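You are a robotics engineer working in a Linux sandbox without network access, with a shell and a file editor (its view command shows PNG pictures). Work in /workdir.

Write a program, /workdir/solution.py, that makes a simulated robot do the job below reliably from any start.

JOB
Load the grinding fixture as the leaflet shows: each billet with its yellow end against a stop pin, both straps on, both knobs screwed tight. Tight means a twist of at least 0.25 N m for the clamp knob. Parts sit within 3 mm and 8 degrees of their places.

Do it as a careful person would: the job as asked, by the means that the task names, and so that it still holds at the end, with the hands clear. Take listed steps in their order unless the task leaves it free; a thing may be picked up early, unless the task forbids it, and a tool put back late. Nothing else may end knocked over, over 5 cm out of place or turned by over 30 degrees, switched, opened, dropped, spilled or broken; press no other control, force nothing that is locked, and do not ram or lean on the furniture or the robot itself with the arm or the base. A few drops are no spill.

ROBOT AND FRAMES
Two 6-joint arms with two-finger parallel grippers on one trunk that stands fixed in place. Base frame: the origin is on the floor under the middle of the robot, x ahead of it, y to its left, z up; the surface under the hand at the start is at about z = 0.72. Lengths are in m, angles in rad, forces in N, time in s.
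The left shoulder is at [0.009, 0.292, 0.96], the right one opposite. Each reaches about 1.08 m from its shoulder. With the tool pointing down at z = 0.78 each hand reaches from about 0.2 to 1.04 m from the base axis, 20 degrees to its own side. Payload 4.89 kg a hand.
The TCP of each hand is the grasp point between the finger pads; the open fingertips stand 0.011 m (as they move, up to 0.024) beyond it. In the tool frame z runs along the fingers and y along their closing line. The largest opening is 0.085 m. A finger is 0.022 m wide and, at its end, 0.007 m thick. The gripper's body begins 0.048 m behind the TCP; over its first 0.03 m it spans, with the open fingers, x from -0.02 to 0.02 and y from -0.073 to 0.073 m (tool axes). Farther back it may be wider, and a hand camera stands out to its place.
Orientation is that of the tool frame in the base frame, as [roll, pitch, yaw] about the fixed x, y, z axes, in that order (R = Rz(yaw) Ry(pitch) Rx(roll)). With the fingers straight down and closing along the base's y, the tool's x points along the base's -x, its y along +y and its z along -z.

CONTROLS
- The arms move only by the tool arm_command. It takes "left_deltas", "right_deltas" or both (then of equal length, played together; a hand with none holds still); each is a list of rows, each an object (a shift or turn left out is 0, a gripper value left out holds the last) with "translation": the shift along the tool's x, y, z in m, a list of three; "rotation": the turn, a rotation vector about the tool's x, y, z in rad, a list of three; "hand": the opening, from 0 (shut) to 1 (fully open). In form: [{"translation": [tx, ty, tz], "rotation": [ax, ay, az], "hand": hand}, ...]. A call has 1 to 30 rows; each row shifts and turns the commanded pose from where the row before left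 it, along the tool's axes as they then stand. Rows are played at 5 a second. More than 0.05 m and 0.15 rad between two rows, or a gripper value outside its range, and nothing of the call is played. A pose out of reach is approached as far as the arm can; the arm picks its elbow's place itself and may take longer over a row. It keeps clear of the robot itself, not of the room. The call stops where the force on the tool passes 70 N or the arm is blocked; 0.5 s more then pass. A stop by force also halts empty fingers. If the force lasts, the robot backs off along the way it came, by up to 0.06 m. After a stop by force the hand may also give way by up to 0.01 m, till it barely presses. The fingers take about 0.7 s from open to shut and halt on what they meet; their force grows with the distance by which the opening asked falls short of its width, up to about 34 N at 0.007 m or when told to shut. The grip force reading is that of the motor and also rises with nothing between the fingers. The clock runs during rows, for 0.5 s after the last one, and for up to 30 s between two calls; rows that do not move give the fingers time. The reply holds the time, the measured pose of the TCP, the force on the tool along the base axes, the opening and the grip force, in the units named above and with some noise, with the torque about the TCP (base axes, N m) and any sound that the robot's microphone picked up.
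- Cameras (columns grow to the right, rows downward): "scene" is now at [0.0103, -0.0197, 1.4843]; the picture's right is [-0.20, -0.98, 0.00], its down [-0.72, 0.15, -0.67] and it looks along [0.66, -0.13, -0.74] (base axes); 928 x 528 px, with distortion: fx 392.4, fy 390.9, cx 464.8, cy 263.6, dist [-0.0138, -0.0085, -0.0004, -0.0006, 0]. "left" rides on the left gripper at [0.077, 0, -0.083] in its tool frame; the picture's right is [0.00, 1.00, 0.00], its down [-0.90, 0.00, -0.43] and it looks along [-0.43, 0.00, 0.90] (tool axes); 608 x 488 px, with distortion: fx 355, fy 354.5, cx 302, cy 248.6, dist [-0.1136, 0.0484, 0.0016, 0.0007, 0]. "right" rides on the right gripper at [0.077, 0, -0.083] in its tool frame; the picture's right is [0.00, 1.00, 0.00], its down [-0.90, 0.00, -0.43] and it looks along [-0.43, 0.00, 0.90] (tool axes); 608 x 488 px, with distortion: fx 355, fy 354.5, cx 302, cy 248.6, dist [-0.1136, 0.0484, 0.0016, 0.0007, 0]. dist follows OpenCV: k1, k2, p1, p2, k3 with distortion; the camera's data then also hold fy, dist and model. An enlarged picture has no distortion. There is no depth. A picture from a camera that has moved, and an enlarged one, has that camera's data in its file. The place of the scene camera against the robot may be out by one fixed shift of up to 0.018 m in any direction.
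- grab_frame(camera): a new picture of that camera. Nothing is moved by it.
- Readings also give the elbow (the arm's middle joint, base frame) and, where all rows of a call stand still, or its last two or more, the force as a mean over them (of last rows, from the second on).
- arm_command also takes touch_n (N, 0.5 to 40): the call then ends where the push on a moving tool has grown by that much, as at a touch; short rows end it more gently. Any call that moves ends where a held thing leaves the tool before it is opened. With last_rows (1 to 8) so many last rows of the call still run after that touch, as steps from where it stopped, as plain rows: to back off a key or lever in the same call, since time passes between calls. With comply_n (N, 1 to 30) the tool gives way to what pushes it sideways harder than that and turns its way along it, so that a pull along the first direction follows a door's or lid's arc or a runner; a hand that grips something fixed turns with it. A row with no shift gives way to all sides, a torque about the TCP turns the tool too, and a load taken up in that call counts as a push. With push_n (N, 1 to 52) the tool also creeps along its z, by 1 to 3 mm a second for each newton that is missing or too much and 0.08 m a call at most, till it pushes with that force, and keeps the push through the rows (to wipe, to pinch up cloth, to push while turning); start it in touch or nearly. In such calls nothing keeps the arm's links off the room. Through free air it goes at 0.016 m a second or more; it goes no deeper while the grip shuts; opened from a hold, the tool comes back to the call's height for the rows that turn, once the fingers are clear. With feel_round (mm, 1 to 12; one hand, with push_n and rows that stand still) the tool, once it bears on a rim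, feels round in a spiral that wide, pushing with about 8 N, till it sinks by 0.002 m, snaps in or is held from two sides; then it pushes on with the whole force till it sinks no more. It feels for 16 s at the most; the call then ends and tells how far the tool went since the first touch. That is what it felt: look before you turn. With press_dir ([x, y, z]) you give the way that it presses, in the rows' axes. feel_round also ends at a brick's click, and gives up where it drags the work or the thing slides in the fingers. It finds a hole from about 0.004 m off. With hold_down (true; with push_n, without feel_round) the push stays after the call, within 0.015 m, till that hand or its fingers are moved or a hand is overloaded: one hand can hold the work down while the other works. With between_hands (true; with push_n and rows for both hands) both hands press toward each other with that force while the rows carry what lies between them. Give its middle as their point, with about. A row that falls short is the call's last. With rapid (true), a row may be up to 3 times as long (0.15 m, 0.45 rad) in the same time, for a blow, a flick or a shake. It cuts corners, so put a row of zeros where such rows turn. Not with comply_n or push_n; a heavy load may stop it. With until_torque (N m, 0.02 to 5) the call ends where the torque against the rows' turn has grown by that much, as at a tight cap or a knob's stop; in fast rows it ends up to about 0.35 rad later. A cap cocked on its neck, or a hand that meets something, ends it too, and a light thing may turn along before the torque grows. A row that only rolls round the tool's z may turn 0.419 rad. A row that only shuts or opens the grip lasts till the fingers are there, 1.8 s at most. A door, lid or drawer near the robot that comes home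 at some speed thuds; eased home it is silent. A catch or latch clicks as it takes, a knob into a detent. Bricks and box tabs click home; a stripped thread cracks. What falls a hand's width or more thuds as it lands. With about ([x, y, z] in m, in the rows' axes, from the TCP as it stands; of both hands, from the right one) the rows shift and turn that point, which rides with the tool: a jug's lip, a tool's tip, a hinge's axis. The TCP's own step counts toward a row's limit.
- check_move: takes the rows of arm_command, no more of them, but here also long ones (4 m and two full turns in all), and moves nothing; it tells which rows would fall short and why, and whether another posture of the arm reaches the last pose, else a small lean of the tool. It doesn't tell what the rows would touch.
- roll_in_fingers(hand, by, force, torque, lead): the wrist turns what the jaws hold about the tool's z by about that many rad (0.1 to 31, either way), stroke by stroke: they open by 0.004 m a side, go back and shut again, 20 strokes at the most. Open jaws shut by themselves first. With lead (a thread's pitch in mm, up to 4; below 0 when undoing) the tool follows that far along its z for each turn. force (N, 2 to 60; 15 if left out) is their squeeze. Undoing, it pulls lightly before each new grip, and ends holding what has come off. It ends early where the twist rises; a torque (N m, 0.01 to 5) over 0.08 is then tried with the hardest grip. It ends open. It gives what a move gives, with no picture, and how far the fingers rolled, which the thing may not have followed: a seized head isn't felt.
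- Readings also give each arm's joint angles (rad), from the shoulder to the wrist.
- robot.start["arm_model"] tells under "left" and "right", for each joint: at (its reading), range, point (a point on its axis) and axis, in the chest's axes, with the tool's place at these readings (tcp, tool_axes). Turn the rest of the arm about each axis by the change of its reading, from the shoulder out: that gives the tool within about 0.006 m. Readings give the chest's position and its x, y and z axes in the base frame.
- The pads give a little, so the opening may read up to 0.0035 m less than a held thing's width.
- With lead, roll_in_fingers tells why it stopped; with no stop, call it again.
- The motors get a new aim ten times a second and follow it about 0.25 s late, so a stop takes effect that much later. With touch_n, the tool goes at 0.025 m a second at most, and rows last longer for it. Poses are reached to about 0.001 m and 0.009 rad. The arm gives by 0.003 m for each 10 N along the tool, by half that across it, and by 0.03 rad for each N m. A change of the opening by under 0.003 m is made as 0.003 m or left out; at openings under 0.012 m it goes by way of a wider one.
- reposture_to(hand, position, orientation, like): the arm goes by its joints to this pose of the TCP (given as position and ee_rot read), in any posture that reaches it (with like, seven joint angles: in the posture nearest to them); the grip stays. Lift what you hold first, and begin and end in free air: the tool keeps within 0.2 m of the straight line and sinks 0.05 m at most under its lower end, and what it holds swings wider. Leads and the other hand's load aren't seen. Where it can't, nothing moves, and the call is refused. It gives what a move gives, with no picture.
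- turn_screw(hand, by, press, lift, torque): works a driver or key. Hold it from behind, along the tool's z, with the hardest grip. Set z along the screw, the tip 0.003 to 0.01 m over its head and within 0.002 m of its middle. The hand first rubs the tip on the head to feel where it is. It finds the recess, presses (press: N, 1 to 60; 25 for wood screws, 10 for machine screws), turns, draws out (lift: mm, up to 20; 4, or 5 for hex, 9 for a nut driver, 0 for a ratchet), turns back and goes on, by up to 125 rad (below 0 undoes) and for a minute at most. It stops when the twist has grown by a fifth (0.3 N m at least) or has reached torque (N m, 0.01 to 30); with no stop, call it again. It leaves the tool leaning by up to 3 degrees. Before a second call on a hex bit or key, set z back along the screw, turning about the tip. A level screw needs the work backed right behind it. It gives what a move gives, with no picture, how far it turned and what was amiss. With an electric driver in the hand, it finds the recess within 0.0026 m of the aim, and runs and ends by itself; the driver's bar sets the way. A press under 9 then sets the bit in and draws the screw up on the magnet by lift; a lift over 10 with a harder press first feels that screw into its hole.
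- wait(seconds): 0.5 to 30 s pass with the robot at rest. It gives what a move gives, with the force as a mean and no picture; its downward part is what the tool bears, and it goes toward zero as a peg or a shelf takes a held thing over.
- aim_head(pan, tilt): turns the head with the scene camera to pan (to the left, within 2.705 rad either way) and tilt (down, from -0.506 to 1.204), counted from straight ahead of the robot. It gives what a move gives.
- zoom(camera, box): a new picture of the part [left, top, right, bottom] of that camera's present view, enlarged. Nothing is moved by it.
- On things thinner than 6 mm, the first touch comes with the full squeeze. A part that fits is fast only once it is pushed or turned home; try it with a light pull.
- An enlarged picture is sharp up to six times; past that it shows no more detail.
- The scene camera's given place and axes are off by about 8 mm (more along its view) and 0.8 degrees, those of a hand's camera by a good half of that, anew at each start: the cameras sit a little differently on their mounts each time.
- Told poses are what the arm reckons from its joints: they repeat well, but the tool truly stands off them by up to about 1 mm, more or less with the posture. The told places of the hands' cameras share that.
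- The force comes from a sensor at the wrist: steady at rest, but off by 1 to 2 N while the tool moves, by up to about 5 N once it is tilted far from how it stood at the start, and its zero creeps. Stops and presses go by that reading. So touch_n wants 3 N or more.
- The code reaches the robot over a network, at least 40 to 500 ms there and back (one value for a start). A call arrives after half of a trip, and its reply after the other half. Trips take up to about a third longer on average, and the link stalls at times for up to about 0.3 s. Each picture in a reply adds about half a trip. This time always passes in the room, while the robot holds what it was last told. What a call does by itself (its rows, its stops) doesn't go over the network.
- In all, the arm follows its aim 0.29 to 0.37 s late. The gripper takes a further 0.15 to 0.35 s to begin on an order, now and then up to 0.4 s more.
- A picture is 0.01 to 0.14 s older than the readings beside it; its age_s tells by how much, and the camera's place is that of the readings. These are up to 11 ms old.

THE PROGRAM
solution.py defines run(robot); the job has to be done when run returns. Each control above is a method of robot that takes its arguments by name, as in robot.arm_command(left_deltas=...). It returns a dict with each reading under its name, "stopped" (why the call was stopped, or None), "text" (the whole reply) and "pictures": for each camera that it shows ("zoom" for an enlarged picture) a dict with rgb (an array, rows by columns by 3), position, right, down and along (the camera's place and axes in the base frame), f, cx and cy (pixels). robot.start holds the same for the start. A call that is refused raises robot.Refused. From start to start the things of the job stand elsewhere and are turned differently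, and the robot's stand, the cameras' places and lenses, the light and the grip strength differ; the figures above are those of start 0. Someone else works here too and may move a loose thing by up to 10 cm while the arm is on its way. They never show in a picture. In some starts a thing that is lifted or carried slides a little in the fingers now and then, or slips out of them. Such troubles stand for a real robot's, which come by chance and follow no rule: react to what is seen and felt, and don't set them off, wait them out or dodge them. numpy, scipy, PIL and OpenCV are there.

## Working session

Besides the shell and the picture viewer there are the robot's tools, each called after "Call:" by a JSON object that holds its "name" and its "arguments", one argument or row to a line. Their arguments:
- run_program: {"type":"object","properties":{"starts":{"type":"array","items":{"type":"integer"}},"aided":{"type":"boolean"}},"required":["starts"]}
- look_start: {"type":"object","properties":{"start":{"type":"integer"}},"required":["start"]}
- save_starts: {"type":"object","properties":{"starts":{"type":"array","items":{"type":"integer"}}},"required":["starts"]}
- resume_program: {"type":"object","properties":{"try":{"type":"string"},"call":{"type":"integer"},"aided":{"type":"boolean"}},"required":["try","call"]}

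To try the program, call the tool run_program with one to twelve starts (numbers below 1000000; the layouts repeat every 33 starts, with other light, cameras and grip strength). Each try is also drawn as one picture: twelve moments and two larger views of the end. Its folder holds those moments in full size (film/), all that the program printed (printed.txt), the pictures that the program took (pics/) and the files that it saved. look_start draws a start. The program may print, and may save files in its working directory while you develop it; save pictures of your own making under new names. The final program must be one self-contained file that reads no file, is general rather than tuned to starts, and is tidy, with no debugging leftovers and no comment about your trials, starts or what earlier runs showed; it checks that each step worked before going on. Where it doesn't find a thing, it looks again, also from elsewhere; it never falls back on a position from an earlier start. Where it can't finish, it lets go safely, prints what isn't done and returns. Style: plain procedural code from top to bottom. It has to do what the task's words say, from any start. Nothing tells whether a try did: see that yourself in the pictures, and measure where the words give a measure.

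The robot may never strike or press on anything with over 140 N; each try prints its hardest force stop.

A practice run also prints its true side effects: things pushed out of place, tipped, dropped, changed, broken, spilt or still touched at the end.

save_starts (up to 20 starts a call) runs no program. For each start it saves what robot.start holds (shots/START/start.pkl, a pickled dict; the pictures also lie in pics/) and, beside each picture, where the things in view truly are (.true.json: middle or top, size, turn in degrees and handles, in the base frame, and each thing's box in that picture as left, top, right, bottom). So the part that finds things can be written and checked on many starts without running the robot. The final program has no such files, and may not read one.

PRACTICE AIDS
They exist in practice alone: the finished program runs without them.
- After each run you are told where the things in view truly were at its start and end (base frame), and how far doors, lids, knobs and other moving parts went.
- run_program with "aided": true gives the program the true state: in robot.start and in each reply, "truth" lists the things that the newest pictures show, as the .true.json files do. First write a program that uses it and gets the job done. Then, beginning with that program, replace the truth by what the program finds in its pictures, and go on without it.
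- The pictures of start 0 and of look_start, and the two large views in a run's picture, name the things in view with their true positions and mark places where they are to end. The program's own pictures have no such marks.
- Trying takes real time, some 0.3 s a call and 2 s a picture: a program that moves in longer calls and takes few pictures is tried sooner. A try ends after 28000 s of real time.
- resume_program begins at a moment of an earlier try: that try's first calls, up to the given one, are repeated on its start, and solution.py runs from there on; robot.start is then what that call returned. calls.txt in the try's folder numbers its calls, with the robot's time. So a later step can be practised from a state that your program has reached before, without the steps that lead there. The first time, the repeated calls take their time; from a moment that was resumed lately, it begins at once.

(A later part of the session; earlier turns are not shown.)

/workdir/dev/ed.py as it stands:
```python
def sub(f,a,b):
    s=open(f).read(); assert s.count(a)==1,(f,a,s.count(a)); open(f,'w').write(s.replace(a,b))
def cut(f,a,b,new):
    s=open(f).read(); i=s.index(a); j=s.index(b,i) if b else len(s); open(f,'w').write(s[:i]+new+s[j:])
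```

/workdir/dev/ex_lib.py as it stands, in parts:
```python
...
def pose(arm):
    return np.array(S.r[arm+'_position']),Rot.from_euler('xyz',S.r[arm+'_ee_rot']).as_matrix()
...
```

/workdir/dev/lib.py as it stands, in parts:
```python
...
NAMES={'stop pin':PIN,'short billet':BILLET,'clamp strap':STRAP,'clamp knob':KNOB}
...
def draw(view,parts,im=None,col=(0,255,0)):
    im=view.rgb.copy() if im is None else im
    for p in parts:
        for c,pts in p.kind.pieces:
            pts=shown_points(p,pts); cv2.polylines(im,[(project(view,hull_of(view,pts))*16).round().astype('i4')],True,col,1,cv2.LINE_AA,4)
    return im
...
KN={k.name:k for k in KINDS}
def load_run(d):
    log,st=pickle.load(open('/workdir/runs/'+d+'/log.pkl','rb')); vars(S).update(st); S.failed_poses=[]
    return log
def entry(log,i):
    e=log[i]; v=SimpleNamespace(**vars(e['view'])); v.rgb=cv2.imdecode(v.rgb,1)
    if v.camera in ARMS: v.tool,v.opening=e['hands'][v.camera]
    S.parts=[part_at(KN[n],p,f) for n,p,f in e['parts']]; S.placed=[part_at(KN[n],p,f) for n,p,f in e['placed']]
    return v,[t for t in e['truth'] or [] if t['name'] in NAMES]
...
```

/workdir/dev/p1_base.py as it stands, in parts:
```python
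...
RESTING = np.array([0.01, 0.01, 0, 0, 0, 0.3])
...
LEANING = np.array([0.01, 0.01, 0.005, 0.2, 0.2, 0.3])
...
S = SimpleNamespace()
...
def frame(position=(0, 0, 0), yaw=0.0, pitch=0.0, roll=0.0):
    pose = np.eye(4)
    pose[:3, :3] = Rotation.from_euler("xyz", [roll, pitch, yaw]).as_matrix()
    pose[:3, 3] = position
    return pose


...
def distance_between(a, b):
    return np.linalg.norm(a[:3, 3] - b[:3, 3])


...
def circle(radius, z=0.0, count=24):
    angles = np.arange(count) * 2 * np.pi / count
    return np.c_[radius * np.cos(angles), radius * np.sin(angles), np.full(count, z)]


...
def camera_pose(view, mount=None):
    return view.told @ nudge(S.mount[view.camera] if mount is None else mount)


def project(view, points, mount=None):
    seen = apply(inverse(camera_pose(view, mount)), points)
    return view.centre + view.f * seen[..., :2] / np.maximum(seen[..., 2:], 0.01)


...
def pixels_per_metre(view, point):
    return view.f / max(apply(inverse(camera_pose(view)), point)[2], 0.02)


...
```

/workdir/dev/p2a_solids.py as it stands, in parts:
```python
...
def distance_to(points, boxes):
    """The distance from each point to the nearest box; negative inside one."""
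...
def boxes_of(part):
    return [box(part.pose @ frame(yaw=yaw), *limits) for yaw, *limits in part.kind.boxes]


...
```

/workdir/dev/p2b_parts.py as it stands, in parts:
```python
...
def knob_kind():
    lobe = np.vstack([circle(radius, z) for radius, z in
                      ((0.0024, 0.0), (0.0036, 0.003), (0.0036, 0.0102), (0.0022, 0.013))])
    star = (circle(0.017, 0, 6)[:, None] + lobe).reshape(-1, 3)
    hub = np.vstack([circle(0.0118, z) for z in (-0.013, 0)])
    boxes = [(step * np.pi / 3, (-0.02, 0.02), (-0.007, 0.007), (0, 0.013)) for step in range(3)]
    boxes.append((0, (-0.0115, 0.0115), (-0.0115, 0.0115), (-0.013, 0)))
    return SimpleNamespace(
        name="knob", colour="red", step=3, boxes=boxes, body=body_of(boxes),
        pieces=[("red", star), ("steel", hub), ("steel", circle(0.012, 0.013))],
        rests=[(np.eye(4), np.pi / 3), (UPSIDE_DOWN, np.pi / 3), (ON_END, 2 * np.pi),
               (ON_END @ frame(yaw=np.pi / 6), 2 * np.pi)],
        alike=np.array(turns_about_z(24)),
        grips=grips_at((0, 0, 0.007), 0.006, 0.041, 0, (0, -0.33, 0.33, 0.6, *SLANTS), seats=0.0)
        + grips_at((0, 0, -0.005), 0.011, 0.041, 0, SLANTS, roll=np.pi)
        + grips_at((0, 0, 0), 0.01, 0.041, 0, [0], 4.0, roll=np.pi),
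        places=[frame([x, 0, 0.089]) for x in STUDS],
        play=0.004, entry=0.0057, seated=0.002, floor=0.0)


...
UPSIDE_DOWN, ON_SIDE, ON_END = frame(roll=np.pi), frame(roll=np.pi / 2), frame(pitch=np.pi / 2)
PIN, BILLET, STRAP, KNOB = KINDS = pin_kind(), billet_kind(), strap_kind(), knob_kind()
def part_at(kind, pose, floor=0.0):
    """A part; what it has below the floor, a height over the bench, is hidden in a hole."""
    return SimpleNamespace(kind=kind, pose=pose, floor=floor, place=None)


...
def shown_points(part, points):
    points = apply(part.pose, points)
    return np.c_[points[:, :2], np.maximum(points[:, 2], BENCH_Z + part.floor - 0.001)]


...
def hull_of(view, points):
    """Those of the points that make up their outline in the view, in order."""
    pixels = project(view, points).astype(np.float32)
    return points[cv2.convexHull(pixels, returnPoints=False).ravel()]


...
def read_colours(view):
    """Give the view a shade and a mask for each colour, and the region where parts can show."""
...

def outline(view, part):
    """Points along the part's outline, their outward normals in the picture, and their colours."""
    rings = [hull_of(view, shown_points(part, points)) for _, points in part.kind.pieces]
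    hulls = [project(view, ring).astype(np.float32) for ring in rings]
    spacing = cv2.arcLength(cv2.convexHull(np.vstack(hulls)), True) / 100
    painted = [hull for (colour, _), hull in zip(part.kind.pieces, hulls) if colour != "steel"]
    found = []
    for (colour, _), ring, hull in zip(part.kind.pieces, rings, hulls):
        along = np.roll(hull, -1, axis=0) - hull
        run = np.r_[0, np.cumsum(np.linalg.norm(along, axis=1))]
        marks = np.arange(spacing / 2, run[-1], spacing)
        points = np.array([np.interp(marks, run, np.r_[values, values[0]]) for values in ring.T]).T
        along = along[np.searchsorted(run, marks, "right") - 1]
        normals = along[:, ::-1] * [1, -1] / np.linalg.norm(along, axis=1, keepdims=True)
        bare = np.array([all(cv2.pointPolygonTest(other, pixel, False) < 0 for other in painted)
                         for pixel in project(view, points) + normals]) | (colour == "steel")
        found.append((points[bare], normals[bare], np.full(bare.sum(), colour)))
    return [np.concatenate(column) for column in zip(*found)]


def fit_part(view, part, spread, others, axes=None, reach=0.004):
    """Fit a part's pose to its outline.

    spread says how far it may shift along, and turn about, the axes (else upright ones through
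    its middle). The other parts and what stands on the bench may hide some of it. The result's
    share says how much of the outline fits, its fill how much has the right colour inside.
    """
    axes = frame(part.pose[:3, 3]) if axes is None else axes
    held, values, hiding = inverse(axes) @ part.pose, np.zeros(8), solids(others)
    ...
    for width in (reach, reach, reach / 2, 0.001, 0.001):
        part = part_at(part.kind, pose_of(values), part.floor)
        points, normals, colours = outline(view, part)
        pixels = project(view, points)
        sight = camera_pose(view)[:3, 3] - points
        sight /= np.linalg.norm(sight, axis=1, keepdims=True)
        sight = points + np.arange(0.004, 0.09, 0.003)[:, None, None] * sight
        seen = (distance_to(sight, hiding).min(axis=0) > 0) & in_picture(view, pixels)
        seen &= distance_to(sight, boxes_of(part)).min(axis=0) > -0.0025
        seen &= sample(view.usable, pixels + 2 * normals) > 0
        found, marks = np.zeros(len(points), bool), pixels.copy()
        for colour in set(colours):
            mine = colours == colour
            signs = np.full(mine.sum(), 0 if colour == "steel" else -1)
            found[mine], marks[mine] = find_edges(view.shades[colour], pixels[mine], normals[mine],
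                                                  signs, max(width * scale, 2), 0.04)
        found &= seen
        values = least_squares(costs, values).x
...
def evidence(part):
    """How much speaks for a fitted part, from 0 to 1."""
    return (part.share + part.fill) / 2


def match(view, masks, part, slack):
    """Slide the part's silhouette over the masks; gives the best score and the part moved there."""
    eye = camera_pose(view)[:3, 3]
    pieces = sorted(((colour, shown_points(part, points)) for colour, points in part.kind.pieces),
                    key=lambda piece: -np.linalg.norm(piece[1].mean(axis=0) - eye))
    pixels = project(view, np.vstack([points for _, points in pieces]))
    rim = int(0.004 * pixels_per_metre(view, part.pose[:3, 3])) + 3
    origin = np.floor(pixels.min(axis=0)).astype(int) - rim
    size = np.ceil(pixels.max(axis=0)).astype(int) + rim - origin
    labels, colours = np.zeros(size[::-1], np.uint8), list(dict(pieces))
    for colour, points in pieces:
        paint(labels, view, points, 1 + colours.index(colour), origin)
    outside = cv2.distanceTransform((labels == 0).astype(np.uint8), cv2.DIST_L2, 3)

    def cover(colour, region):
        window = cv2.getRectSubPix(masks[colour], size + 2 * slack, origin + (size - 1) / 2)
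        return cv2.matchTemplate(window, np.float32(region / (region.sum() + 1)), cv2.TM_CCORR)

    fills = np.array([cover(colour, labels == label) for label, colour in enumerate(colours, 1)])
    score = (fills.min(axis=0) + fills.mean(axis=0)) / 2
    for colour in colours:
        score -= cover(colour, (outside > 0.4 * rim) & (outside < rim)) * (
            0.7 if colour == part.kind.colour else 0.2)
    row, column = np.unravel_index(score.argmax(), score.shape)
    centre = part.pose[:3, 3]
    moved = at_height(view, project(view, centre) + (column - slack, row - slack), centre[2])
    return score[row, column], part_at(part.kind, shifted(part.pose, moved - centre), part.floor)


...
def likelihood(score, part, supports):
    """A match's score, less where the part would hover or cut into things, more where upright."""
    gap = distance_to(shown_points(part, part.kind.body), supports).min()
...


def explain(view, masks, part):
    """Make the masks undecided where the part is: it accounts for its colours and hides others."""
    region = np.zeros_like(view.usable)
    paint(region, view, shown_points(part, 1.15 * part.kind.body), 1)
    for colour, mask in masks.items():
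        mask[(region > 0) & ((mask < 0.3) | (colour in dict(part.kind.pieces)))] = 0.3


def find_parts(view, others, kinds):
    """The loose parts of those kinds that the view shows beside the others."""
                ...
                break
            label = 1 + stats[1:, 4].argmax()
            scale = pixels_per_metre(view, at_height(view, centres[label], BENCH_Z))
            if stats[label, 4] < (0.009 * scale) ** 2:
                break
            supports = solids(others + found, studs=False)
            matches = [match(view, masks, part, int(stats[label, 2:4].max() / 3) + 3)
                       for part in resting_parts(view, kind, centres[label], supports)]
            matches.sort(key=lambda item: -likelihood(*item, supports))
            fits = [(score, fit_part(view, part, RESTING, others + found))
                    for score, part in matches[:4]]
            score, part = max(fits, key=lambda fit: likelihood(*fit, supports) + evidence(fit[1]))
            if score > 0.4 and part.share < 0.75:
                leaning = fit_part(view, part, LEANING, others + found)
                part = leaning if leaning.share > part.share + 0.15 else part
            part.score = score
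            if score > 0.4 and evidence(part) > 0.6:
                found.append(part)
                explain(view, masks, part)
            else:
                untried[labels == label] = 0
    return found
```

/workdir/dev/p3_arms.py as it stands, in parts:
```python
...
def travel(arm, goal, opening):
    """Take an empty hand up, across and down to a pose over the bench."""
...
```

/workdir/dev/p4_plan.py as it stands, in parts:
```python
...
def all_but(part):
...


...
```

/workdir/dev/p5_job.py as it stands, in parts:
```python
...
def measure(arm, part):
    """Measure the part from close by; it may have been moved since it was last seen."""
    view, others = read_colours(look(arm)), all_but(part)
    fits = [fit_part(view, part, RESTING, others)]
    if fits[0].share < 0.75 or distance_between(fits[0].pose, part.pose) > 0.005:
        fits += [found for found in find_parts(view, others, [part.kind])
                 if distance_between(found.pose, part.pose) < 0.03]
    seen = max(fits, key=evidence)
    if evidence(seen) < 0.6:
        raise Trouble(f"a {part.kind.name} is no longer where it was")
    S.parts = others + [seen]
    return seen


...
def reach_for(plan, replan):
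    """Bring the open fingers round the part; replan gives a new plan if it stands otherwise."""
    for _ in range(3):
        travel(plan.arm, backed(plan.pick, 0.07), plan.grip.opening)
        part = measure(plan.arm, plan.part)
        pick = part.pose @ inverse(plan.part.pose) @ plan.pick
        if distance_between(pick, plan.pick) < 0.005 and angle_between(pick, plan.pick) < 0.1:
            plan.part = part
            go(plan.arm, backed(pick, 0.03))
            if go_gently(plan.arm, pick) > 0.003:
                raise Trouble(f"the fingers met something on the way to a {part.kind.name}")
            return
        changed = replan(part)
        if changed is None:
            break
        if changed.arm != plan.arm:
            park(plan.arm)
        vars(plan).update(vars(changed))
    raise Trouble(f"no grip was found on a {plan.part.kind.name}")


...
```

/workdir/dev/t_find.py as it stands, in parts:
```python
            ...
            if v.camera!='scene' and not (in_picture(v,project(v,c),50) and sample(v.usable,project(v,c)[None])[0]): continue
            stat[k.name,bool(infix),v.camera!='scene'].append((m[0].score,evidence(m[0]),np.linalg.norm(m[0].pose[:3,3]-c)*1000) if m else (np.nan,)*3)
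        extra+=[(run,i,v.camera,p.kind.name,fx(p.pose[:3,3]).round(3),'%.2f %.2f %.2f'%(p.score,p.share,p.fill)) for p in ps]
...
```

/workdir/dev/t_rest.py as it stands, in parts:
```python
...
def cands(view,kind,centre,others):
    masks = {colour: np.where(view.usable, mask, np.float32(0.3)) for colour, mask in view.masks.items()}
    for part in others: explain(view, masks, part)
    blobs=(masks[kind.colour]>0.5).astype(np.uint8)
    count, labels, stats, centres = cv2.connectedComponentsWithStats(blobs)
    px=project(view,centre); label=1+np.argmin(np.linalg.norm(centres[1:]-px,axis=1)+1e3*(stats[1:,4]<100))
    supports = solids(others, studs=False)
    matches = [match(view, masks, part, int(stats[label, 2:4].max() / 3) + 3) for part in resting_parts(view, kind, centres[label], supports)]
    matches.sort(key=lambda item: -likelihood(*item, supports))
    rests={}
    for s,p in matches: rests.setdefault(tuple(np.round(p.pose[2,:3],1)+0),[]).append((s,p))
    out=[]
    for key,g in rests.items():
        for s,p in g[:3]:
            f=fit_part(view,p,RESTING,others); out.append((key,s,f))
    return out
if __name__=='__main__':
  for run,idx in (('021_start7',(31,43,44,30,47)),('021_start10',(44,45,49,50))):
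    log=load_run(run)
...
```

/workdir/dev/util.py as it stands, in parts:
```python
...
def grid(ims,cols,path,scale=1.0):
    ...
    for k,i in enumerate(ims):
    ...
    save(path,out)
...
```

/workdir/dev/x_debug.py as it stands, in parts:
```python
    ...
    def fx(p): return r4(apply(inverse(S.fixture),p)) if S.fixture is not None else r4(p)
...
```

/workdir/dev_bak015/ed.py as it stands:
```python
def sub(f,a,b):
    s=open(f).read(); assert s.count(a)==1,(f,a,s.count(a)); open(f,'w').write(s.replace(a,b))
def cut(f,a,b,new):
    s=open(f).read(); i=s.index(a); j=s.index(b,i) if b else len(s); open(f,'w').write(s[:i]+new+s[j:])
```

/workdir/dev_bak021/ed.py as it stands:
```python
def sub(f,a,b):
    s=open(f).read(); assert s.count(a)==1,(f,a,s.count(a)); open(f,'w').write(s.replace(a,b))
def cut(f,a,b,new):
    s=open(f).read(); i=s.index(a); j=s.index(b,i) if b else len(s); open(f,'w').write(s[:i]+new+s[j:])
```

```bash
cd /workdir/dev; cat > t_b.py <<'EOF'
from t_rest import *
ims=[]
for run,idx in (('021_start7',(31,43,44)),('021_start10',(44,45,49,50))):
    log=load_run(run)
    for i in idx:
        v,tr=entry(log,i); e=log[i]; read_colours(v); c=e['extra'][1][:3,3]
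        others=[p for p in S.parts if np.linalg.norm(p.pose[:3,3]-c)>1e-6]
        f=max((x[2] for x in cands(v,KNOB,c,others)),key=evidence)
        c=project(v,f.pose[:3,3]); h=int(0.033*pixels_per_metre(v,f.pose[:3,3]))
        im=cv2.resize(cv2.getRectSubPix(v.rgb,(2*h,2*h),tuple(map(float,c))),(460,460),interpolation=cv2.INTER_CUBIC)
        pts,nn,col=outline(v,f)
        sight = camera_pose(v)[:3, 3] - pts; sight /= np.linalg.norm(sight, axis=1, keepdims=True)
        sight = pts + np.arange(0.004, 0.09, 0.003)[:, None, None] * sight
        seen=distance_to(sight, boxes_of(f)).min(axis=0) > -0.0025
        for p,s,cc in zip((project(v,pts)-c)*230/h+229.5,seen,col):
            if s: cv2.circle(im,tuple(int(x) for x in p),1,(0,255,0) if cc=='red' else (0,255,255),-1)
        ims.append(im)
util.grid(ims,4,'a.png')
EOF
python t_b.py
```

```text
(no output)
```

View /workdir/dev/a.png

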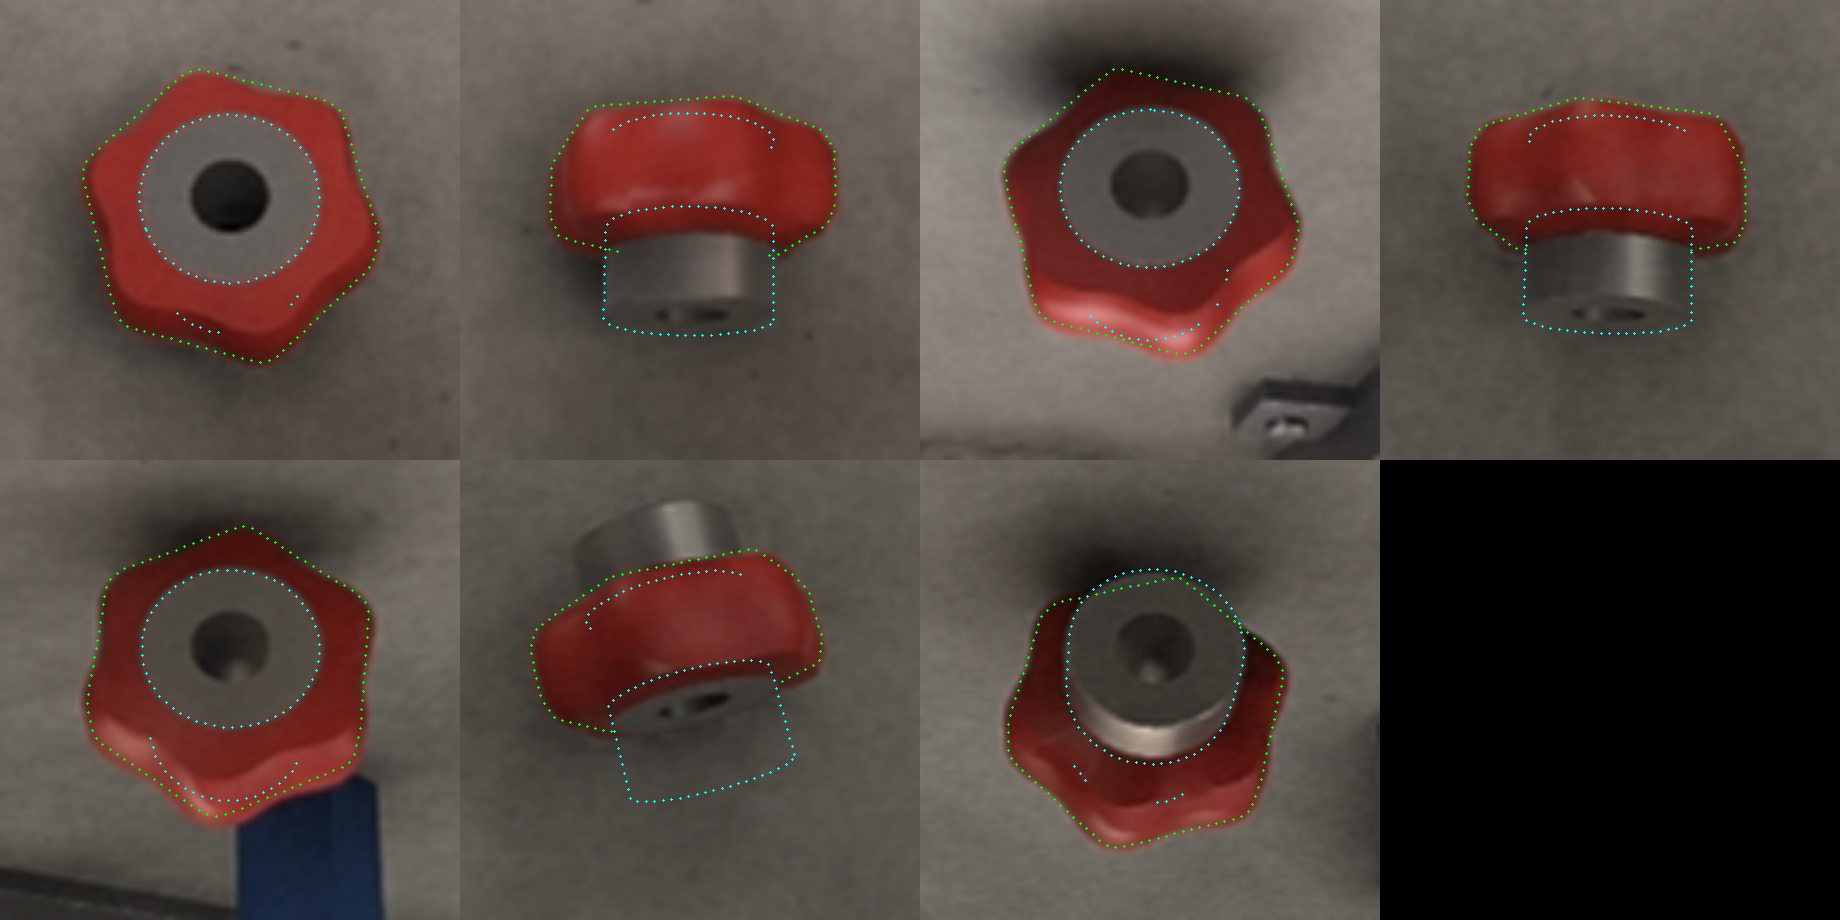

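```bash
cd /workdir/dev; python - <<'EOF'
from ed import *
f='p2b_parts.py'
sub(f,'''    star = (circle(0.017, 0, 6)[:, None] + lobe).reshape(-1, 3)
    hub = np.vstack([circle(0.0118, z) for z in (-0.013, 0)])
''','''    hub = np.vstack([circle(0.0118, z) for z in (-0.013, -0.0035)])
    star = np.vstack([(circle(0.017, 0, 6)[:, None] + lobe).reshape(-1, 3), hub[24:]])
''')
sub(f,'''        seen &= distance_to(sight, boxes_of(part)).min(axis=0) > -0.0025
''','')
cut(f,'def outline(','def fit_part','''def far_to_near(view, part):
    """The part's pieces, as colours and points where they stand, from the farthest on."""
    eye = camera_pose(view)[:3, 3]
    return sorted(((colour, shown_points(part, points)) for colour, points in part.kind.pieces),
                  key=lambda piece: -np.linalg.norm(piece[1].mean(axis=0) - eye))


def outline(view, part):
    """Points along the part's outline, their outward normals in the picture, and their colours.

    A knob's steel core counts also where it shows before the knob: it tells top from bottom.
    """
    pieces = [(colour, hull_of(view, points)) for colour, points in far_to_near(view, part)]
    hulls = [project(view, ring).astype(np.float32) for _, ring in pieces]
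    spacing = cv2.arcLength(cv2.convexHull(np.vstack(hulls)), True) / 100
    found = []
    for index, ((colour, ring), hull) in enumerate(zip(pieces, hulls)):
        along = np.roll(hull, -1, axis=0) - hull
        run = np.r_[0, np.cumsum(np.linalg.norm(along, axis=1))]
        marks = np.arange(spacing / 2, run[-1], spacing)
        points = np.array([np.interp(marks, run, np.r_[values, values[0]]) for values in ring.T]).T
        along = along[np.searchsorted(run, marks, "right") - 1]
        normals = along[:, ::-1] * [1, -1] / np.linalg.norm(along, axis=1, keepdims=True)
        hiding = hulls[index:] if colour == "steel" else hulls
        bare = np.array([all(cv2.pointPolygonTest(other, pixel, False) < 0 for other in hiding)
                         for pixel in project(view, points) + normals])
        found.append((points[bare], normals[bare], np.full(bare.sum(), colour)))
    return [np.concatenate(column) for column in zip(*found)]


''')
sub(f,'''    eye = camera_pose(view)[:3, 3]
    pieces = sorted(((colour, shown_points(part, points)) for colour, points in part.kind.pieces),
                    key=lambda piece: -np.linalg.norm(piece[1].mean(axis=0) - eye))
    pixels''','''    pieces = far_to_near(view, part)
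    pixels''')
sub(f,'''def explain(view''','''def are_alike(part, other):
    """Whether two parts of one kind rest in about the same way, at the same height."""
    turns = (part.pose @ part.kind.alike)[:, :3, :3] * other.pose[:3, :3]
    return turns.sum(axis=(1, 2)).max() > 2.8 and abs(part.pose[2, 3] - other.pose[2, 3]) < 0.003


def best_fit(view, matches, others, supports):
    """Fit the likeliest of the matches that differ from each other; gives a score and a part."""
    fits = []
    for score, part in sorted(matches, key=lambda item: -likelihood(*item, supports)):
        if len(fits) < 6 and not any(are_alike(part, other) for _, other in fits):
            fits.append((score, part))
    fits = [(score, fit_part(view, part, RESTING, others)) for score, part in fits]
    score, part = max(fits, key=lambda fit: likelihood(*fit, supports) + 3 * evidence(fit[1]))
    if score > 0.4 and part.share < 0.75:
        leaning = fit_part(view, part, LEANING, others)
        part = leaning if leaning.share > part.share + 0.15 else part
    return score, part


def explain(view''')
cut(f,'''            matches.sort(key''','''            part.score = score''','''            score, part = best_fit(view, matches, others + found, supports)
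''')
EOF
python - <<'EOF'
from ed import *
f='t_rest.py'
cut(f,"    rests={}","if __name__",'''    fits=[]
    for score, part in matches:
        if len(fits) < 6 and not any(are_alike(part, other) for _, other in fits): fits.append((score, part))
    return [(tuple(np.round(p.pose[2,:3],1)+0),s,fit_part(view,p,RESTING,others)) for s,p in fits]
''')
sub(f,'[:5]:','[:3]:'); sub(f,'(31,43,44,30,47)','(31,39,43,44,30,47)')
EOF
python t_rest.py
```

```text
021_start7 31 right knob (-126.0, 0, [0.623, -0.162, 0.733])
     [0. 0. 1.] sc 0.72 sh 1.00 fill 1.00 [ 0.6243 -0.1616  0.733 ] z-axis [0. 0. 1.]
     [ 0.  0. -1.] sc 0.65 sh 0.45 fill 0.98 [ 0.6217 -0.1618  0.733 ] z-axis [ 0. -0. -1.]
     [-0.9  0.5  0. ] sc 0.40 sh 0.23 fill 0.47 [ 0.627  -0.147   0.7408] z-axis [-0.33 -0.94  0.  ]
   1.1s
021_start7 39 left strap (30.0, 90, [0.631, 0.0, 0.767])
     [-1.  0.  0.] sc 0.91 sh 1.00 fill 1.00 [ 0.6316 -0.0024  0.767 ] z-axis [-0.87 -0.5   0.  ]
     [0. 0. 1.] sc 0.71 sh 0.55 fill 0.98 [ 0.6763 -0.08    0.73  ] z-axis [0. 0. 1.]
     [ 0.  0. -1.] sc 0.70 sh 0.44 fill 0.98 [ 0.6828 -0.0905  0.73  ] z-axis [ 0.  0. -1.]
   0.6s
021_start7 43 right knob (-75.0, 90, [0.632, -0.149, 0.74])
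     [-0.9  0.5  0. ] sc 0.58 sh 0.80 fill 0.98 [ 0.6344 -0.148   0.7408] z-axis [-0.97 -0.25  0.  ]
     [-1.  0.  0.] sc 0.76 sh 0.79 fill 0.98 [ 0.6342 -0.1481  0.74  ] z-axis [-0.97 -0.25  0.  ]
     [-0.9  0.5  0. ] sc 0.62 sh 0.42 fill 0.73 [ 0.6207 -0.1507  0.7408] z-axis [0.98 0.21 0.  ]
   1.2s
021_start7 44 right knob (-75.0, 90, [0.632, -0.149, 0.74])
     [-0.9  0.5  0. ] sc 0.66 sh 0.96 fill 1.00 [ 0.6314 -0.1488  0.7408] z-axis [-0.97 -0.22  0.  ]
     [-1.  0.  0.] sc 0.72 sh 0.93 fill 1.00 [ 0.6328 -0.1483  0.74  ] z-axis [-0.97 -0.24  0.  ]
     [-1.  0.  0.] sc 0.60 sh 0.89 fill 1.00 [ 0.6221 -0.1508  0.74  ] z-axis [0.97 0.24 0.  ]
   1.0s
021_start7 30 scene knob (-90.0, 90, [0.563, -0.241, 0.741])
     [-0.9  0.5  0. ] sc 0.74 sh 0.99 fill 0.97 [ 0.5626 -0.2396  0.7408] z-axis [ 1.   -0.02  0.  ]
     [-0.9  0.5  0. ] sc 0.57 sh 0.98 fill 0.97 [ 0.5627 -0.2395  0.7408] z-axis [ 1. -0.  0.]
     [-0.9  0.5  0. ] sc 0.59 sh 0.68 fill 0.70 [ 0.5636 -0.237   0.7408] z-axis [ 0.91 -0.42  0.  ]
   0.8s
021_start7 47 scene strap (-31.0, 90, [0.598, 0.031, 0.733])
     [0. 1. 0.] sc 0.94 sh 0.99 fill 0.97 [0.5995 0.0329 0.733 ] z-axis [-0.51 -0.86  0.  ]
     [0. 1. 0.] sc 0.87 sh 0.74 fill 0.81 [0.5965 0.0278 0.733 ] z-axis [0.51 0.86 0.  ]
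     [0. 0. 1.] sc 0.79 sh 0.50 fill 0.54 [0.5963 0.035  0.73  ] z-axis [0. 0. 1.]
   0.6s
021_start7 47 scene knob (-75.0, 90, [0.632, -0.149, 0.74])
     [-0.9  0.5  0. ] sc 0.56 sh 0.96 fill 0.97 [ 0.6319 -0.1476  0.7408] z-axis [-0.97 -0.23  0.  ]
     [-0.9  0.5  0. ] sc 0.64 sh 0.95 fill 0.97 [ 0.6214 -0.1499  0.7408] z-axis [0.99 0.17 0.  ]
     [-1.  0.  0.] sc 0.68 sh 0.93 fill 0.97 [ 0.6326 -0.1479  0.74  ] z-axis [-0.97 -0.25  0.  ]
   0.7s
021_start7 47 scene knob (-90.0, 90, [0.563, -0.241, 0.741])
     [-0.9  0.5  0. ] sc 0.75 sh 0.99 fill 0.97 [ 0.5626 -0.2396  0.7408] z-axis [ 1.   -0.02  0.  ]
     [-0.9  0.5  0. ] sc 0.56 sh 0.98 fill 0.97 [ 0.5627 -0.2396  0.7408] z-axis [ 1. -0.  0.]
     [-0.9  0.5  0. ] sc 0.58 sh 0.68 fill 0.67 [ 0.5638 -0.237   0.7408] z-axis [ 0.9  -0.43  0.  ]
   0.8s
021_start10 44 left knob None
     [-1.  0.  0.] sc 0.77 sh 0.77 fill 0.99 [0.6007 0.1589 0.74  ] z-axis [-0.97  0.25  0.  ]
     [-1.  0.  0.] sc 0.58 sh 0.74 fill 0.98 [0.6007 0.1588 0.74  ] z-axis [-0.97  0.25  0.  ]
     [-1.  0.  0.] sc 0.50 sh 0.67 fill 0.98 [0.6005 0.1586 0.74  ] z-axis [-0.98  0.22  0.  ]
   1.1s
021_start10 45 left knob None
     [-1.  0.  0.] sc 0.62 sh 0.82 fill 0.99 [0.6028 0.1588 0.74  ] z-axis [-0.97  0.24  0.  ]
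     [-1.  0.  0.] sc 0.73 sh 0.82 fill 0.99 [0.6027 0.1586 0.74  ] z-axis [-0.96  0.26  0.  ]
     [-1.  0.  0.] sc 0.57 sh 0.73 fill 0.99 [0.5939 0.1613 0.74  ] z-axis [ 0.98 -0.21  0.  ]
   0.9s
021_start10 49 left knob None
     [-1.  0.  0.] sc 0.76 sh 0.48 fill 0.97 [0.5065 0.0483 0.74  ] z-axis [-0.88  0.47  0.  ]
     [-1.  0.  0.] sc 0.54 sh 0.55 fill 0.90 [0.5062 0.0475 0.74  ] z-axis [-0.81  0.58  0.  ]
     [-1.  0.  0.] sc 0.52 sh 0.46 fill 0.95 [0.5065 0.0483 0.74  ] z-axis [-0.9   0.45  0.  ]
   1.0s
021_start10 50 left knob None
     [-1.  0.  0.] sc 0.73 sh 0.96 fill 0.93 [0.4985 0.0538 0.74  ] z-axis [ 0.87 -0.49  0.  ]
     [-0.9  0.5  0. ] sc 0.51 sh 0.63 fill 0.82 [0.4966 0.0523 0.7408] z-axis [ 0.98 -0.2   0.  ]
     [-1.  0.  0.] sc 0.58 sh 0.64 fill 0.76 [0.5079 0.0477 0.74  ] z-axis [-0.83  0.56  0.  ]
   0.9s
```

```bash
cd /workdir/dev; cat > t_b.py <<'EOF'
from t_rest import *
ims=[]
for run,idx in (('021_start10',(49,)),):
    log=load_run(run)
    for i in idx:
        v,tr=entry(log,i); e=log[i]; read_colours(v); c=e['extra'][1][:3,3]
        others=[p for p in S.parts if np.linalg.norm(p.pose[:3,3]-c)>1e-6]
        cs=cands(v,KNOB,c,others)
        tw=part_at(KNOB,cs[0][2].pose@frame([0,0,0.013])@UPSIDE_DOWN)
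        cs.append((None,match(v,v.masks,tw,10)[0],fit_part(v,tw,RESTING,others)))
        for key,s,f in cs:
            print('sc %.2f sh %.2f fill %.2f'%(s,f.share,f.fill),f.pose[:3,3],'z-axis',f.pose[:3,2].round(2))
            c=project(v,f.pose[:3,3]); h=int(0.033*pixels_per_metre(v,f.pose[:3,3]))
            im=cv2.resize(cv2.getRectSubPix(v.rgb,(2*h,2*h),tuple(map(float,c))),(400,400),interpolation=cv2.INTER_CUBIC)
            pts,nn,col=outline(v,f)
            for p,cc in zip((project(v,pts)-c)*200/h+199.5,col):
                cv2.circle(im,tuple(int(x) for x in p),1,(0,255,0) if cc=='red' else (0,255,255),-1)
            ims.append(im)
        ims.append(cv2.resize(cv2.getRectSubPix(np.uint8(255*v.masks['red']),(2*h,2*h),tuple(map(float,c))),(400,400)))
util.grid(ims,4,'a.png')
EOF
python t_b.py
```

```text
sc 0.76 sh 0.48 fill 0.97 [0.5065 0.0483 0.74  ] z-axis [-0.88  0.47  0.  ]
sc 0.69 sh 0.67 fill 0.68 [0.4976 0.054  0.7408] z-axis [ 0.87 -0.5   0.  ]
sc 0.54 sh 0.55 fill 0.90 [0.5062 0.0475 0.74  ] z-axis [-0.81  0.58  0.  ]
sc 0.52 sh 0.46 fill 0.95 [0.5065 0.0483 0.74  ] z-axis [-0.9   0.45  0.  ]
sc 0.52 sh 0.40 fill 0.54 [0.4967 0.0507 0.7408] z-axis [ 0.99 -0.12  0.  ]
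sc 0.49 sh 0.31 fill 0.42 [0.5024 0.0599 0.7408] z-axis [ 0.58 -0.82  0.  ]
sc 0.70 sh 0.70 fill 0.69 [0.4976 0.0542 0.74  ] z-axis [ 0.87 -0.5  -0.  ]
```

View /workdir/dev/a.png

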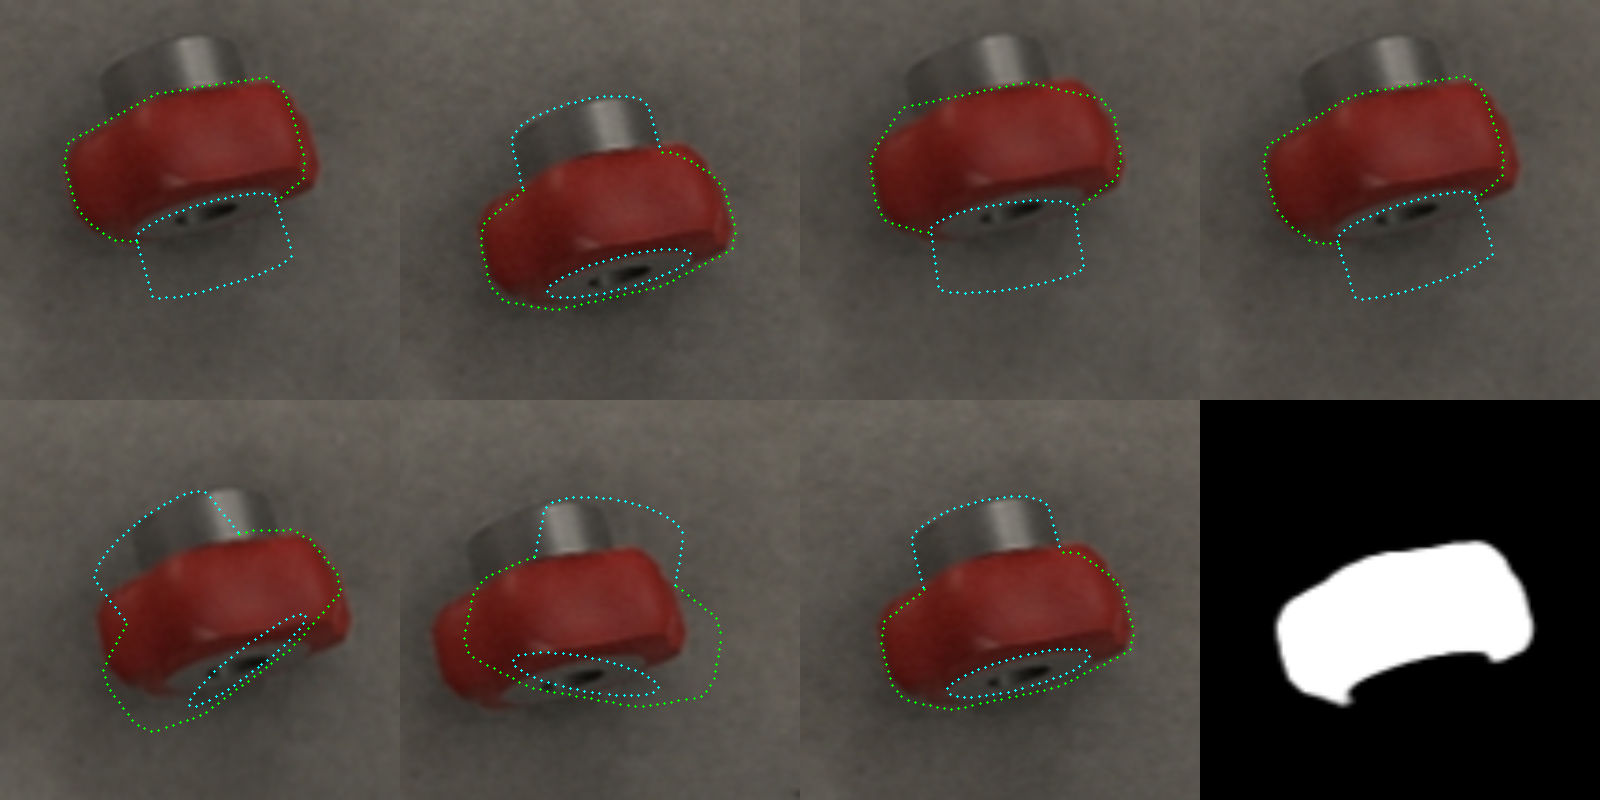

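```bash
cd /workdir/dev; python - <<'EOF'
from ed import *
f='p2b_parts.py'
sub(f,"3 * evidence(fit[1]))","2 * fit[1].share)")
sub(f,"circle(0.012, 0.013)","circle(0.012, 0.0136)")
EOF
cat > t_close.py <<'EOF'
from lib import *
import collections
stat=collections.defaultdict(list)
def tilt(p): return np.degrees(np.arccos(np.clip(p.pose[2,2],-1,1)))
for run in sys.argv[1:]:
    log=load_run(run)
    for i,e in enumerate(log):
        if e['ctx']!='measure': continue
        v,tr=entry(log,i); k=KN[e['extra'][0]]; pose=e['extra'][1]
        if k in (PIN,BILLET) and i%3: continue
        part=[p for p in S.parts if np.allclose(p.pose,pose)][0]; others=all_but(part); read_colours(v)
        f0=fit_part(v,part,RESTING,others)
        fs=[f for f in find_parts(v,others,[k]) if distance_between(f.pose,pose)<0.06]
        ts=[t for t in tr if NAMES[t['name']] is k and np.linalg.norm(t['centre']-pose[:3,3])<0.06]
        if not ts: continue
        t=min(ts,key=lambda t:np.linalg.norm(t['centre']-pose[:3,3])); err=lambda p:1000*np.linalg.norm(p.pose[:3,3]-t['centre'])
        f1=min(fs,key=err) if fs else None
        stat[k.name].append((f0.share,f0.fill,err(f0),*((f1.share,f1.fill,err(f1)) if f1 else (np.nan,)*3)))
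        if f1 is None or err(f1)>3.5 or err(f0)>3.5 or abs(tilt(f1)-tilt(f0))>10 and k is not BILLET:
            print(run,i,k.name,'true tilt',t['tilt'],'prior: sh %.2f fill %.2f err %.1f tilt %.0f'%(f0.share,f0.fill,err(f0),tilt(f0)),'| found:',f1 and 'sh %.2f fill %.2f err %.1f tilt %.0f'%(f1.share,f1.fill,err(f1),tilt(f1)))
for k,a in stat.items():
    a=np.array(a); print(k,len(a)); print(np.nanpercentile(a,[0,5,50,95,100],axis=0).round(2))
EOF
(python t_close.py 014_start{0,1,2,3,4,5} 015_start{12,14,15} > o1.txt 2>&1 &) ; time python t_close.py 014_start{6,7,8,10,11,13} 015_start{16,17,18} > o2.txt 2>&1; sleep 20; cat o1.txt o2.txt
```

```text
014_start8 51 billet true tilt 0 prior: sh 0.90 fill 0.90 err 1.7 tilt 0 | found: None
014_start8 54 billet true tilt 0 prior: sh 0.89 fill 0.89 err 1.8 tilt 0 | found: None
015_start17 48 stop pin true tilt 0 prior: sh 0.98 fill 0.88 err 0.7 tilt 0 | found: sh 1.00 fill 0.94 err 6.8 tilt 0
015_start17 60 stop pin true tilt 0 prior: sh 0.98 fill 0.88 err 1.5 tilt 0 | found: sh 1.00 fill 0.93 err 7.5 tilt 0
015_start17 72 stop pin true tilt 0 prior: sh 1.00 fill 0.86 err 1.5 tilt 0 | found: sh 1.00 fill 0.94 err 7.5 tilt 0
015_start17 84 stop pin true tilt 0 prior: sh 1.00 fill 0.88 err 1.0 tilt 0 | found: sh 1.00 fill 0.93 err 6.9 tilt 0
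015_start18 33 stop pin true tilt 0 prior: sh 1.00 fill 0.80 err 1.4 tilt 0 | found: sh 1.00 fill 0.89 err 7.5 tilt 0
015_start18 45 stop pin true tilt 0 prior: sh 1.00 fill 0.77 err 1.6 tilt 0 | found: sh 1.00 fill 0.88 err 7.5 tilt 0
015_start18 57 stop pin true tilt 0 prior: sh 1.00 fill 0.79 err 1.9 tilt 0 | found: sh 1.00 fill 0.88 err 7.6 tilt 0
015_start18 69 stop pin true tilt 0 prior: sh 1.00 fill 0.78 err 1.6 tilt 0 | found: sh 1.00 fill 0.88 err 7.5 tilt 0
015_start18 81 stop pin true tilt 0 prior: sh 1.00 fill 0.79 err 1.1 tilt 0 | found: sh 0.98 fill 0.87 err 7.3 tilt 0
015_start18 93 stop pin true tilt 0 prior: sh 0.97 fill 0.79 err 1.2 tilt 0 | found: sh 1.00 fill 0.89 err 7.3 tilt 0
stop pin 21
[[0.93 0.7  0.65 0.94 0.7  0.65]
 [0.95 0.77 0.69 0.94 0.87 0.7 ]
 [0.98 0.88 1.44 1.   0.93 1.71]
 [1.   1.   1.7  1.   1.   7.52]
 [1.   1.   1.89 1.   1.   7.59]]
billet 13
[[0.89 0.89 0.53 0.97 0.91 0.53]
 [0.9  0.9  0.58 0.98 0.92 0.57]
 [0.98 0.94 1.04 0.98 0.95 1.02]
 [1.   0.98 1.96 1.   0.98 1.98]
 [1.   1.   2.01 1.   1.   2.02]]
strap 15
[[1.   0.99 0.34 1.   0.98 0.34]
 [1.   0.99 0.4  1.   0.99 0.4 ]
 [1.   1.   0.88 1.   0.99 0.87]
 [1.   1.   1.83 1.   1.   1.84]
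 [1.   1.   1.88 1.   1.   1.89]]
knob 15
[[1.   1.   0.52 1.   1.   0.53]
 [1.   1.   0.61 1.   1.   0.61]
 [1.   1.   1.18 1.   1.   1.18]
 [1.   1.   1.63 1.   1.   1.63]
 [1.   1.   1.66 1.   1.   1.66]]
real	1m0.815s
user	1m0.052s
sys	0m0.348s
```

```bash
cd /workdir/dev; sleep 15; cat o1.txt | grep -v "015_start.*stop pin"; cat > t_b.py <<'EOF'
from t_rest import *
log=load_run('014_start8'); ims=[]
for i in (51,54):
    v,tr=entry(log,i); e=log[i]; read_colours(v); c=e['extra'][1][:3,3]
    part=[p for p in S.parts if np.allclose(p.pose,e['extra'][1])][0]
    fs=find_parts(v,all_but(part),[BILLET]); print([(fx(f.pose[:3,3]),f.score,f.share,f.fill) for f in fs],fx(c))
    ims.append(draw(v,fs,draw(v,[part],col=(255,0,0))))
util.grid(ims,2,'a.png',0.7)
EOF
python t_b.py
```

```text
[] [-0.2439  0.1411  0.0162]
[] [-0.2439  0.1411  0.0162]
```

View /workdir/dev/a.png

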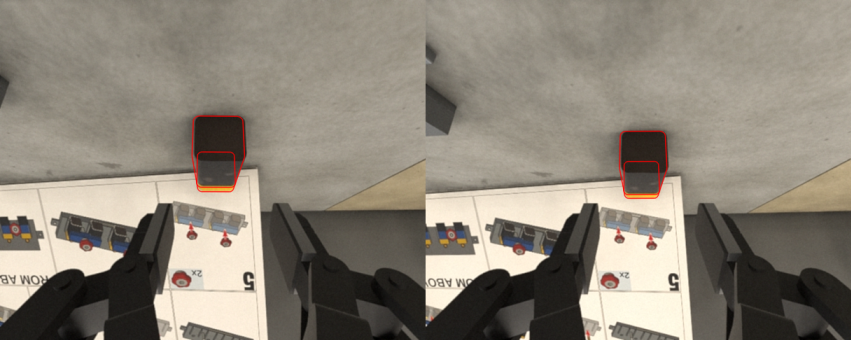

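```bash
cd /workdir/dev; sleep 30; pgrep -a python | head; cat o1.txt | grep -v "015_start.*stop pin"
```

```text
014_start5 68 strap true tilt 180 prior: sh 0.88 fill 0.87 err 1.0 tilt 0 | found: sh 1.00 fill 1.00 err 0.3 tilt 180
014_start5 69 strap true tilt 180 prior: sh 0.88 fill 0.86 err 1.9 tilt 0 | found: sh 1.00 fill 1.00 err 0.7 tilt 180
014_start5 86 knob true tilt 0 prior: sh 0.99 fill 1.00 err 2.1 tilt 0 | found: sh 1.00 fill 1.00 err 3.6 tilt 2
014_start5 89 knob true tilt 0 prior: sh 0.98 fill 1.00 err 2.3 tilt 0 | found: sh 1.00 fill 1.00 err 4.0 tilt 2
014_start5 110 knob true tilt 0 prior: sh 1.00 fill 1.00 err 2.1 tilt 0 | found: sh 0.98 fill 0.99 err 3.6 tilt 2
stop pin 19
[[0.92 0.87 0.21 0.92 0.87 0.21]
 [0.94 0.89 0.4  0.95 0.89 0.4 ]
 [1.   0.94 1.13 1.   0.95 1.94]
 [1.   1.   2.02 1.   1.   8.09]
 [1.   1.   2.1  1.   1.   8.16]]
billet 17
[[0.86 0.77 0.84 0.88 0.77 0.84]
 [0.9  0.86 0.92 0.89 0.86 0.92]
 [0.97 0.94 1.25 0.97 0.94 1.25]
 [0.99 1.   2.08 0.99 1.   2.1 ]
 [1.   1.   2.25 1.   1.   2.26]]
strap 20
[[0.88 0.86 0.13 0.96 0.99 0.13]
 [0.88 0.87 0.46 1.   0.99 0.27]
 [1.   0.99 0.87 1.   1.   0.83]
 [1.   1.   2.02 1.   1.   2.01]
 [1.   1.   2.35 1.   1.   2.37]]
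knob 31
[[0.97 1.   0.5  0.96 0.99 0.5 ]
 [0.97 1.   0.62 0.98 0.99 0.62]
 [1.   1.   1.91 1.   1.   1.91]
 [1.   1.   2.29 1.   1.   3.61]
 [1.   1.   2.37 1.   1.   3.97]]
```

```bash
cd /workdir/dev; python - <<'EOF'
from ed import *
f='p5_job.py'
sub(f,"fits[0].share < 0.75 or","fits[0].share < 0.93 or")
sub(f,"distance_between(found.pose, part.pose) < 0.03]","distance_between(found.pose, part.pose) < 0.1]")
sub(f,'''    for _ in range(3):
        travel(plan.arm''','''    for _ in range(4):
        travel(plan.arm''')
f='t_find.py'
sub(f,"stat[k.name,bool(infix)","if m and (m[0].pose[2,2]<0.9)!=(t['tilt']>25) and k.step>1: print('REST',run,i,k.name,t['tilt'],m[0].pose[2,2],m[0].share)\n            stat[k.name,bool(infix)")
EOF
(python t_find.py 014_start{0,1,2,3,4,5} 015_start{12,14} > o1.txt 2>&1 &) ; time python t_find.py 014_start{6,7,8,10,11,13} 015_start{16,17,18} > o2.txt 2>&1; sleep 20; cat o1.txt o2.txt
```

```text
Still running in the background as job /tmp/bash_jobs.1000/ff7439e52b01 (pid 6121).
```

```bash
cd /workdir/dev; cat /tmp/bash_jobs.1000/ff7439e52b01/stderr; cat o1.txt o2.txt | cut -c1-170 | head -80
```

```text
real	11m7.255s
user	11m0.131s
sys	0m0.331s
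REST 014_start5 65 strap 180 0.9999999999999998 0.9901960784313726
('billet', False, False) 166 missed 0 [0.71 0.86 0.54] [0.93 0.99 2.82]
('billet', False, True) 6 missed 0 [0.72 0.93 1.32] [0.9  0.98 2.97]
('billet', True, False) 42 missed 13 [0.41 0.69 0.82] [ 0.53  0.95 11.98]
('billet', True, True) 1 missed 0 [0.7  0.93 2.15] [0.7  0.93 2.15]
('knob', False, False) 139 missed 0 [0.63 0.98 0.53] [0.74 1.   2.66]
('knob', False, True) 5 missed 0 [0.68 1.   0.78] [0.72 1.   2.86]
('knob', True, False) 5 missed 0 [0.53 0.94 0.33] [0.57 0.96 1.57]
('stop pin', False, False) 51 missed 0 [0.7  0.9  0.33] [0.86 0.99 5.29]
('stop pin', True, False) 73 missed 65 [0.44 0.67 1.52] [0.64 0.81 9.83]
('stop pin', True, True) 6 missed 0 [0.65 0.95 6.25] [0.72 1.   7.79]
('strap', False, False) 121 missed 0 [0.87 0.88 0.  ] [0.96 0.99 3.97]
('strap', False, True) 2 missed 0 [0.57 0.96 0.58] [0.71 0.98 1.41]
('strap', True, False) 13 missed 0 [0.71 0.9  0.31] [0.77 0.98 9.21]
EXTRA 014_start1 53 scene billet [ 0.113 -0.004  0.045] 0.46 0.50 0.72
EXTRA 014_start5 38 scene billet [ 0.102 -0.011  0.045] 0.44 0.86 0.93
EXTRA 014_start5 45 scene billet [ 0.102 -0.011  0.045] 0.44 0.86 0.93
EXTRA 014_start5 53 scene billet [ 0.102 -0.011  0.045] 0.44 0.86 0.93
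EXTRA 014_start5 66 right strap [ 0.172 -0.04   0.047] 0.70 0.88 0.89
EXTRA 015_start12 47 scene billet [-0.096 -0.013  0.045] 0.53 0.92 0.89
EXTRA 015_start14 37 right stop pin [-0.201 -0.098  0.006] 0.45 0.76 0.75
('billet', False, False) 193 missed 0 [0.74 0.73 0.52] [0.93 0.99 3.55]
('billet', False, True) 2 missed 0 [0.56 0.97 1.26] [0.9  0.99 1.31]
('billet', True, False) 47 missed 13 [0.4  0.69 0.52] [ 0.53  0.93 11.76]
('billet', True, True) 3 missed 0 [0.64 0.96 0.69] [0.82 0.98 1.4 ]
('knob', False, False) 151 missed 0 [0.65 0.97 0.57] [0.74 1.   2.49]
('knob', False, True) 1 missed 0 [0.71 1.   0.96] [0.71 1.   0.96]
('knob', True, False) 7 missed 1 [0.54 0.93 0.57] [0.59 0.97 1.92]
('knob', True, True) 3 missed 0 [0.56 0.93 0.63] [0.59 0.99 0.95]
('stop pin', False, False) 63 missed 0 [0.71 0.89 0.14] [0.87 0.99 3.64]
('stop pin', False, True) 1 missed 0 [0.87 1.   0.77] [0.87 1.   0.77]
('stop pin', True, False) 93 missed 80 [0.44 0.7  2.24] [ 0.65  0.98 10.55]
('stop pin', True, True) 3 missed 0 [0.65 0.94 6.7 ] [0.68 0.98 8.1 ]
('strap', False, False) 132 missed 0 [0.9  0.93 0.25] [0.95 1.   3.24]
('strap', True, False) 10 missed 0 [0.7  0.88 0.72] [0.8  0.99 9.85]
EXTRA 014_start7 66 scene knob [-0.074  0.043  0.042] 0.62 0.97 1.00
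EXTRA 014_start8 60 scene billet [-0.091 -0.009  0.044] 0.40 0.82 0.84
EXTRA 014_start11 53 scene billet [ 0.04  -0.011  0.046] 0.41 0.85 0.93
```

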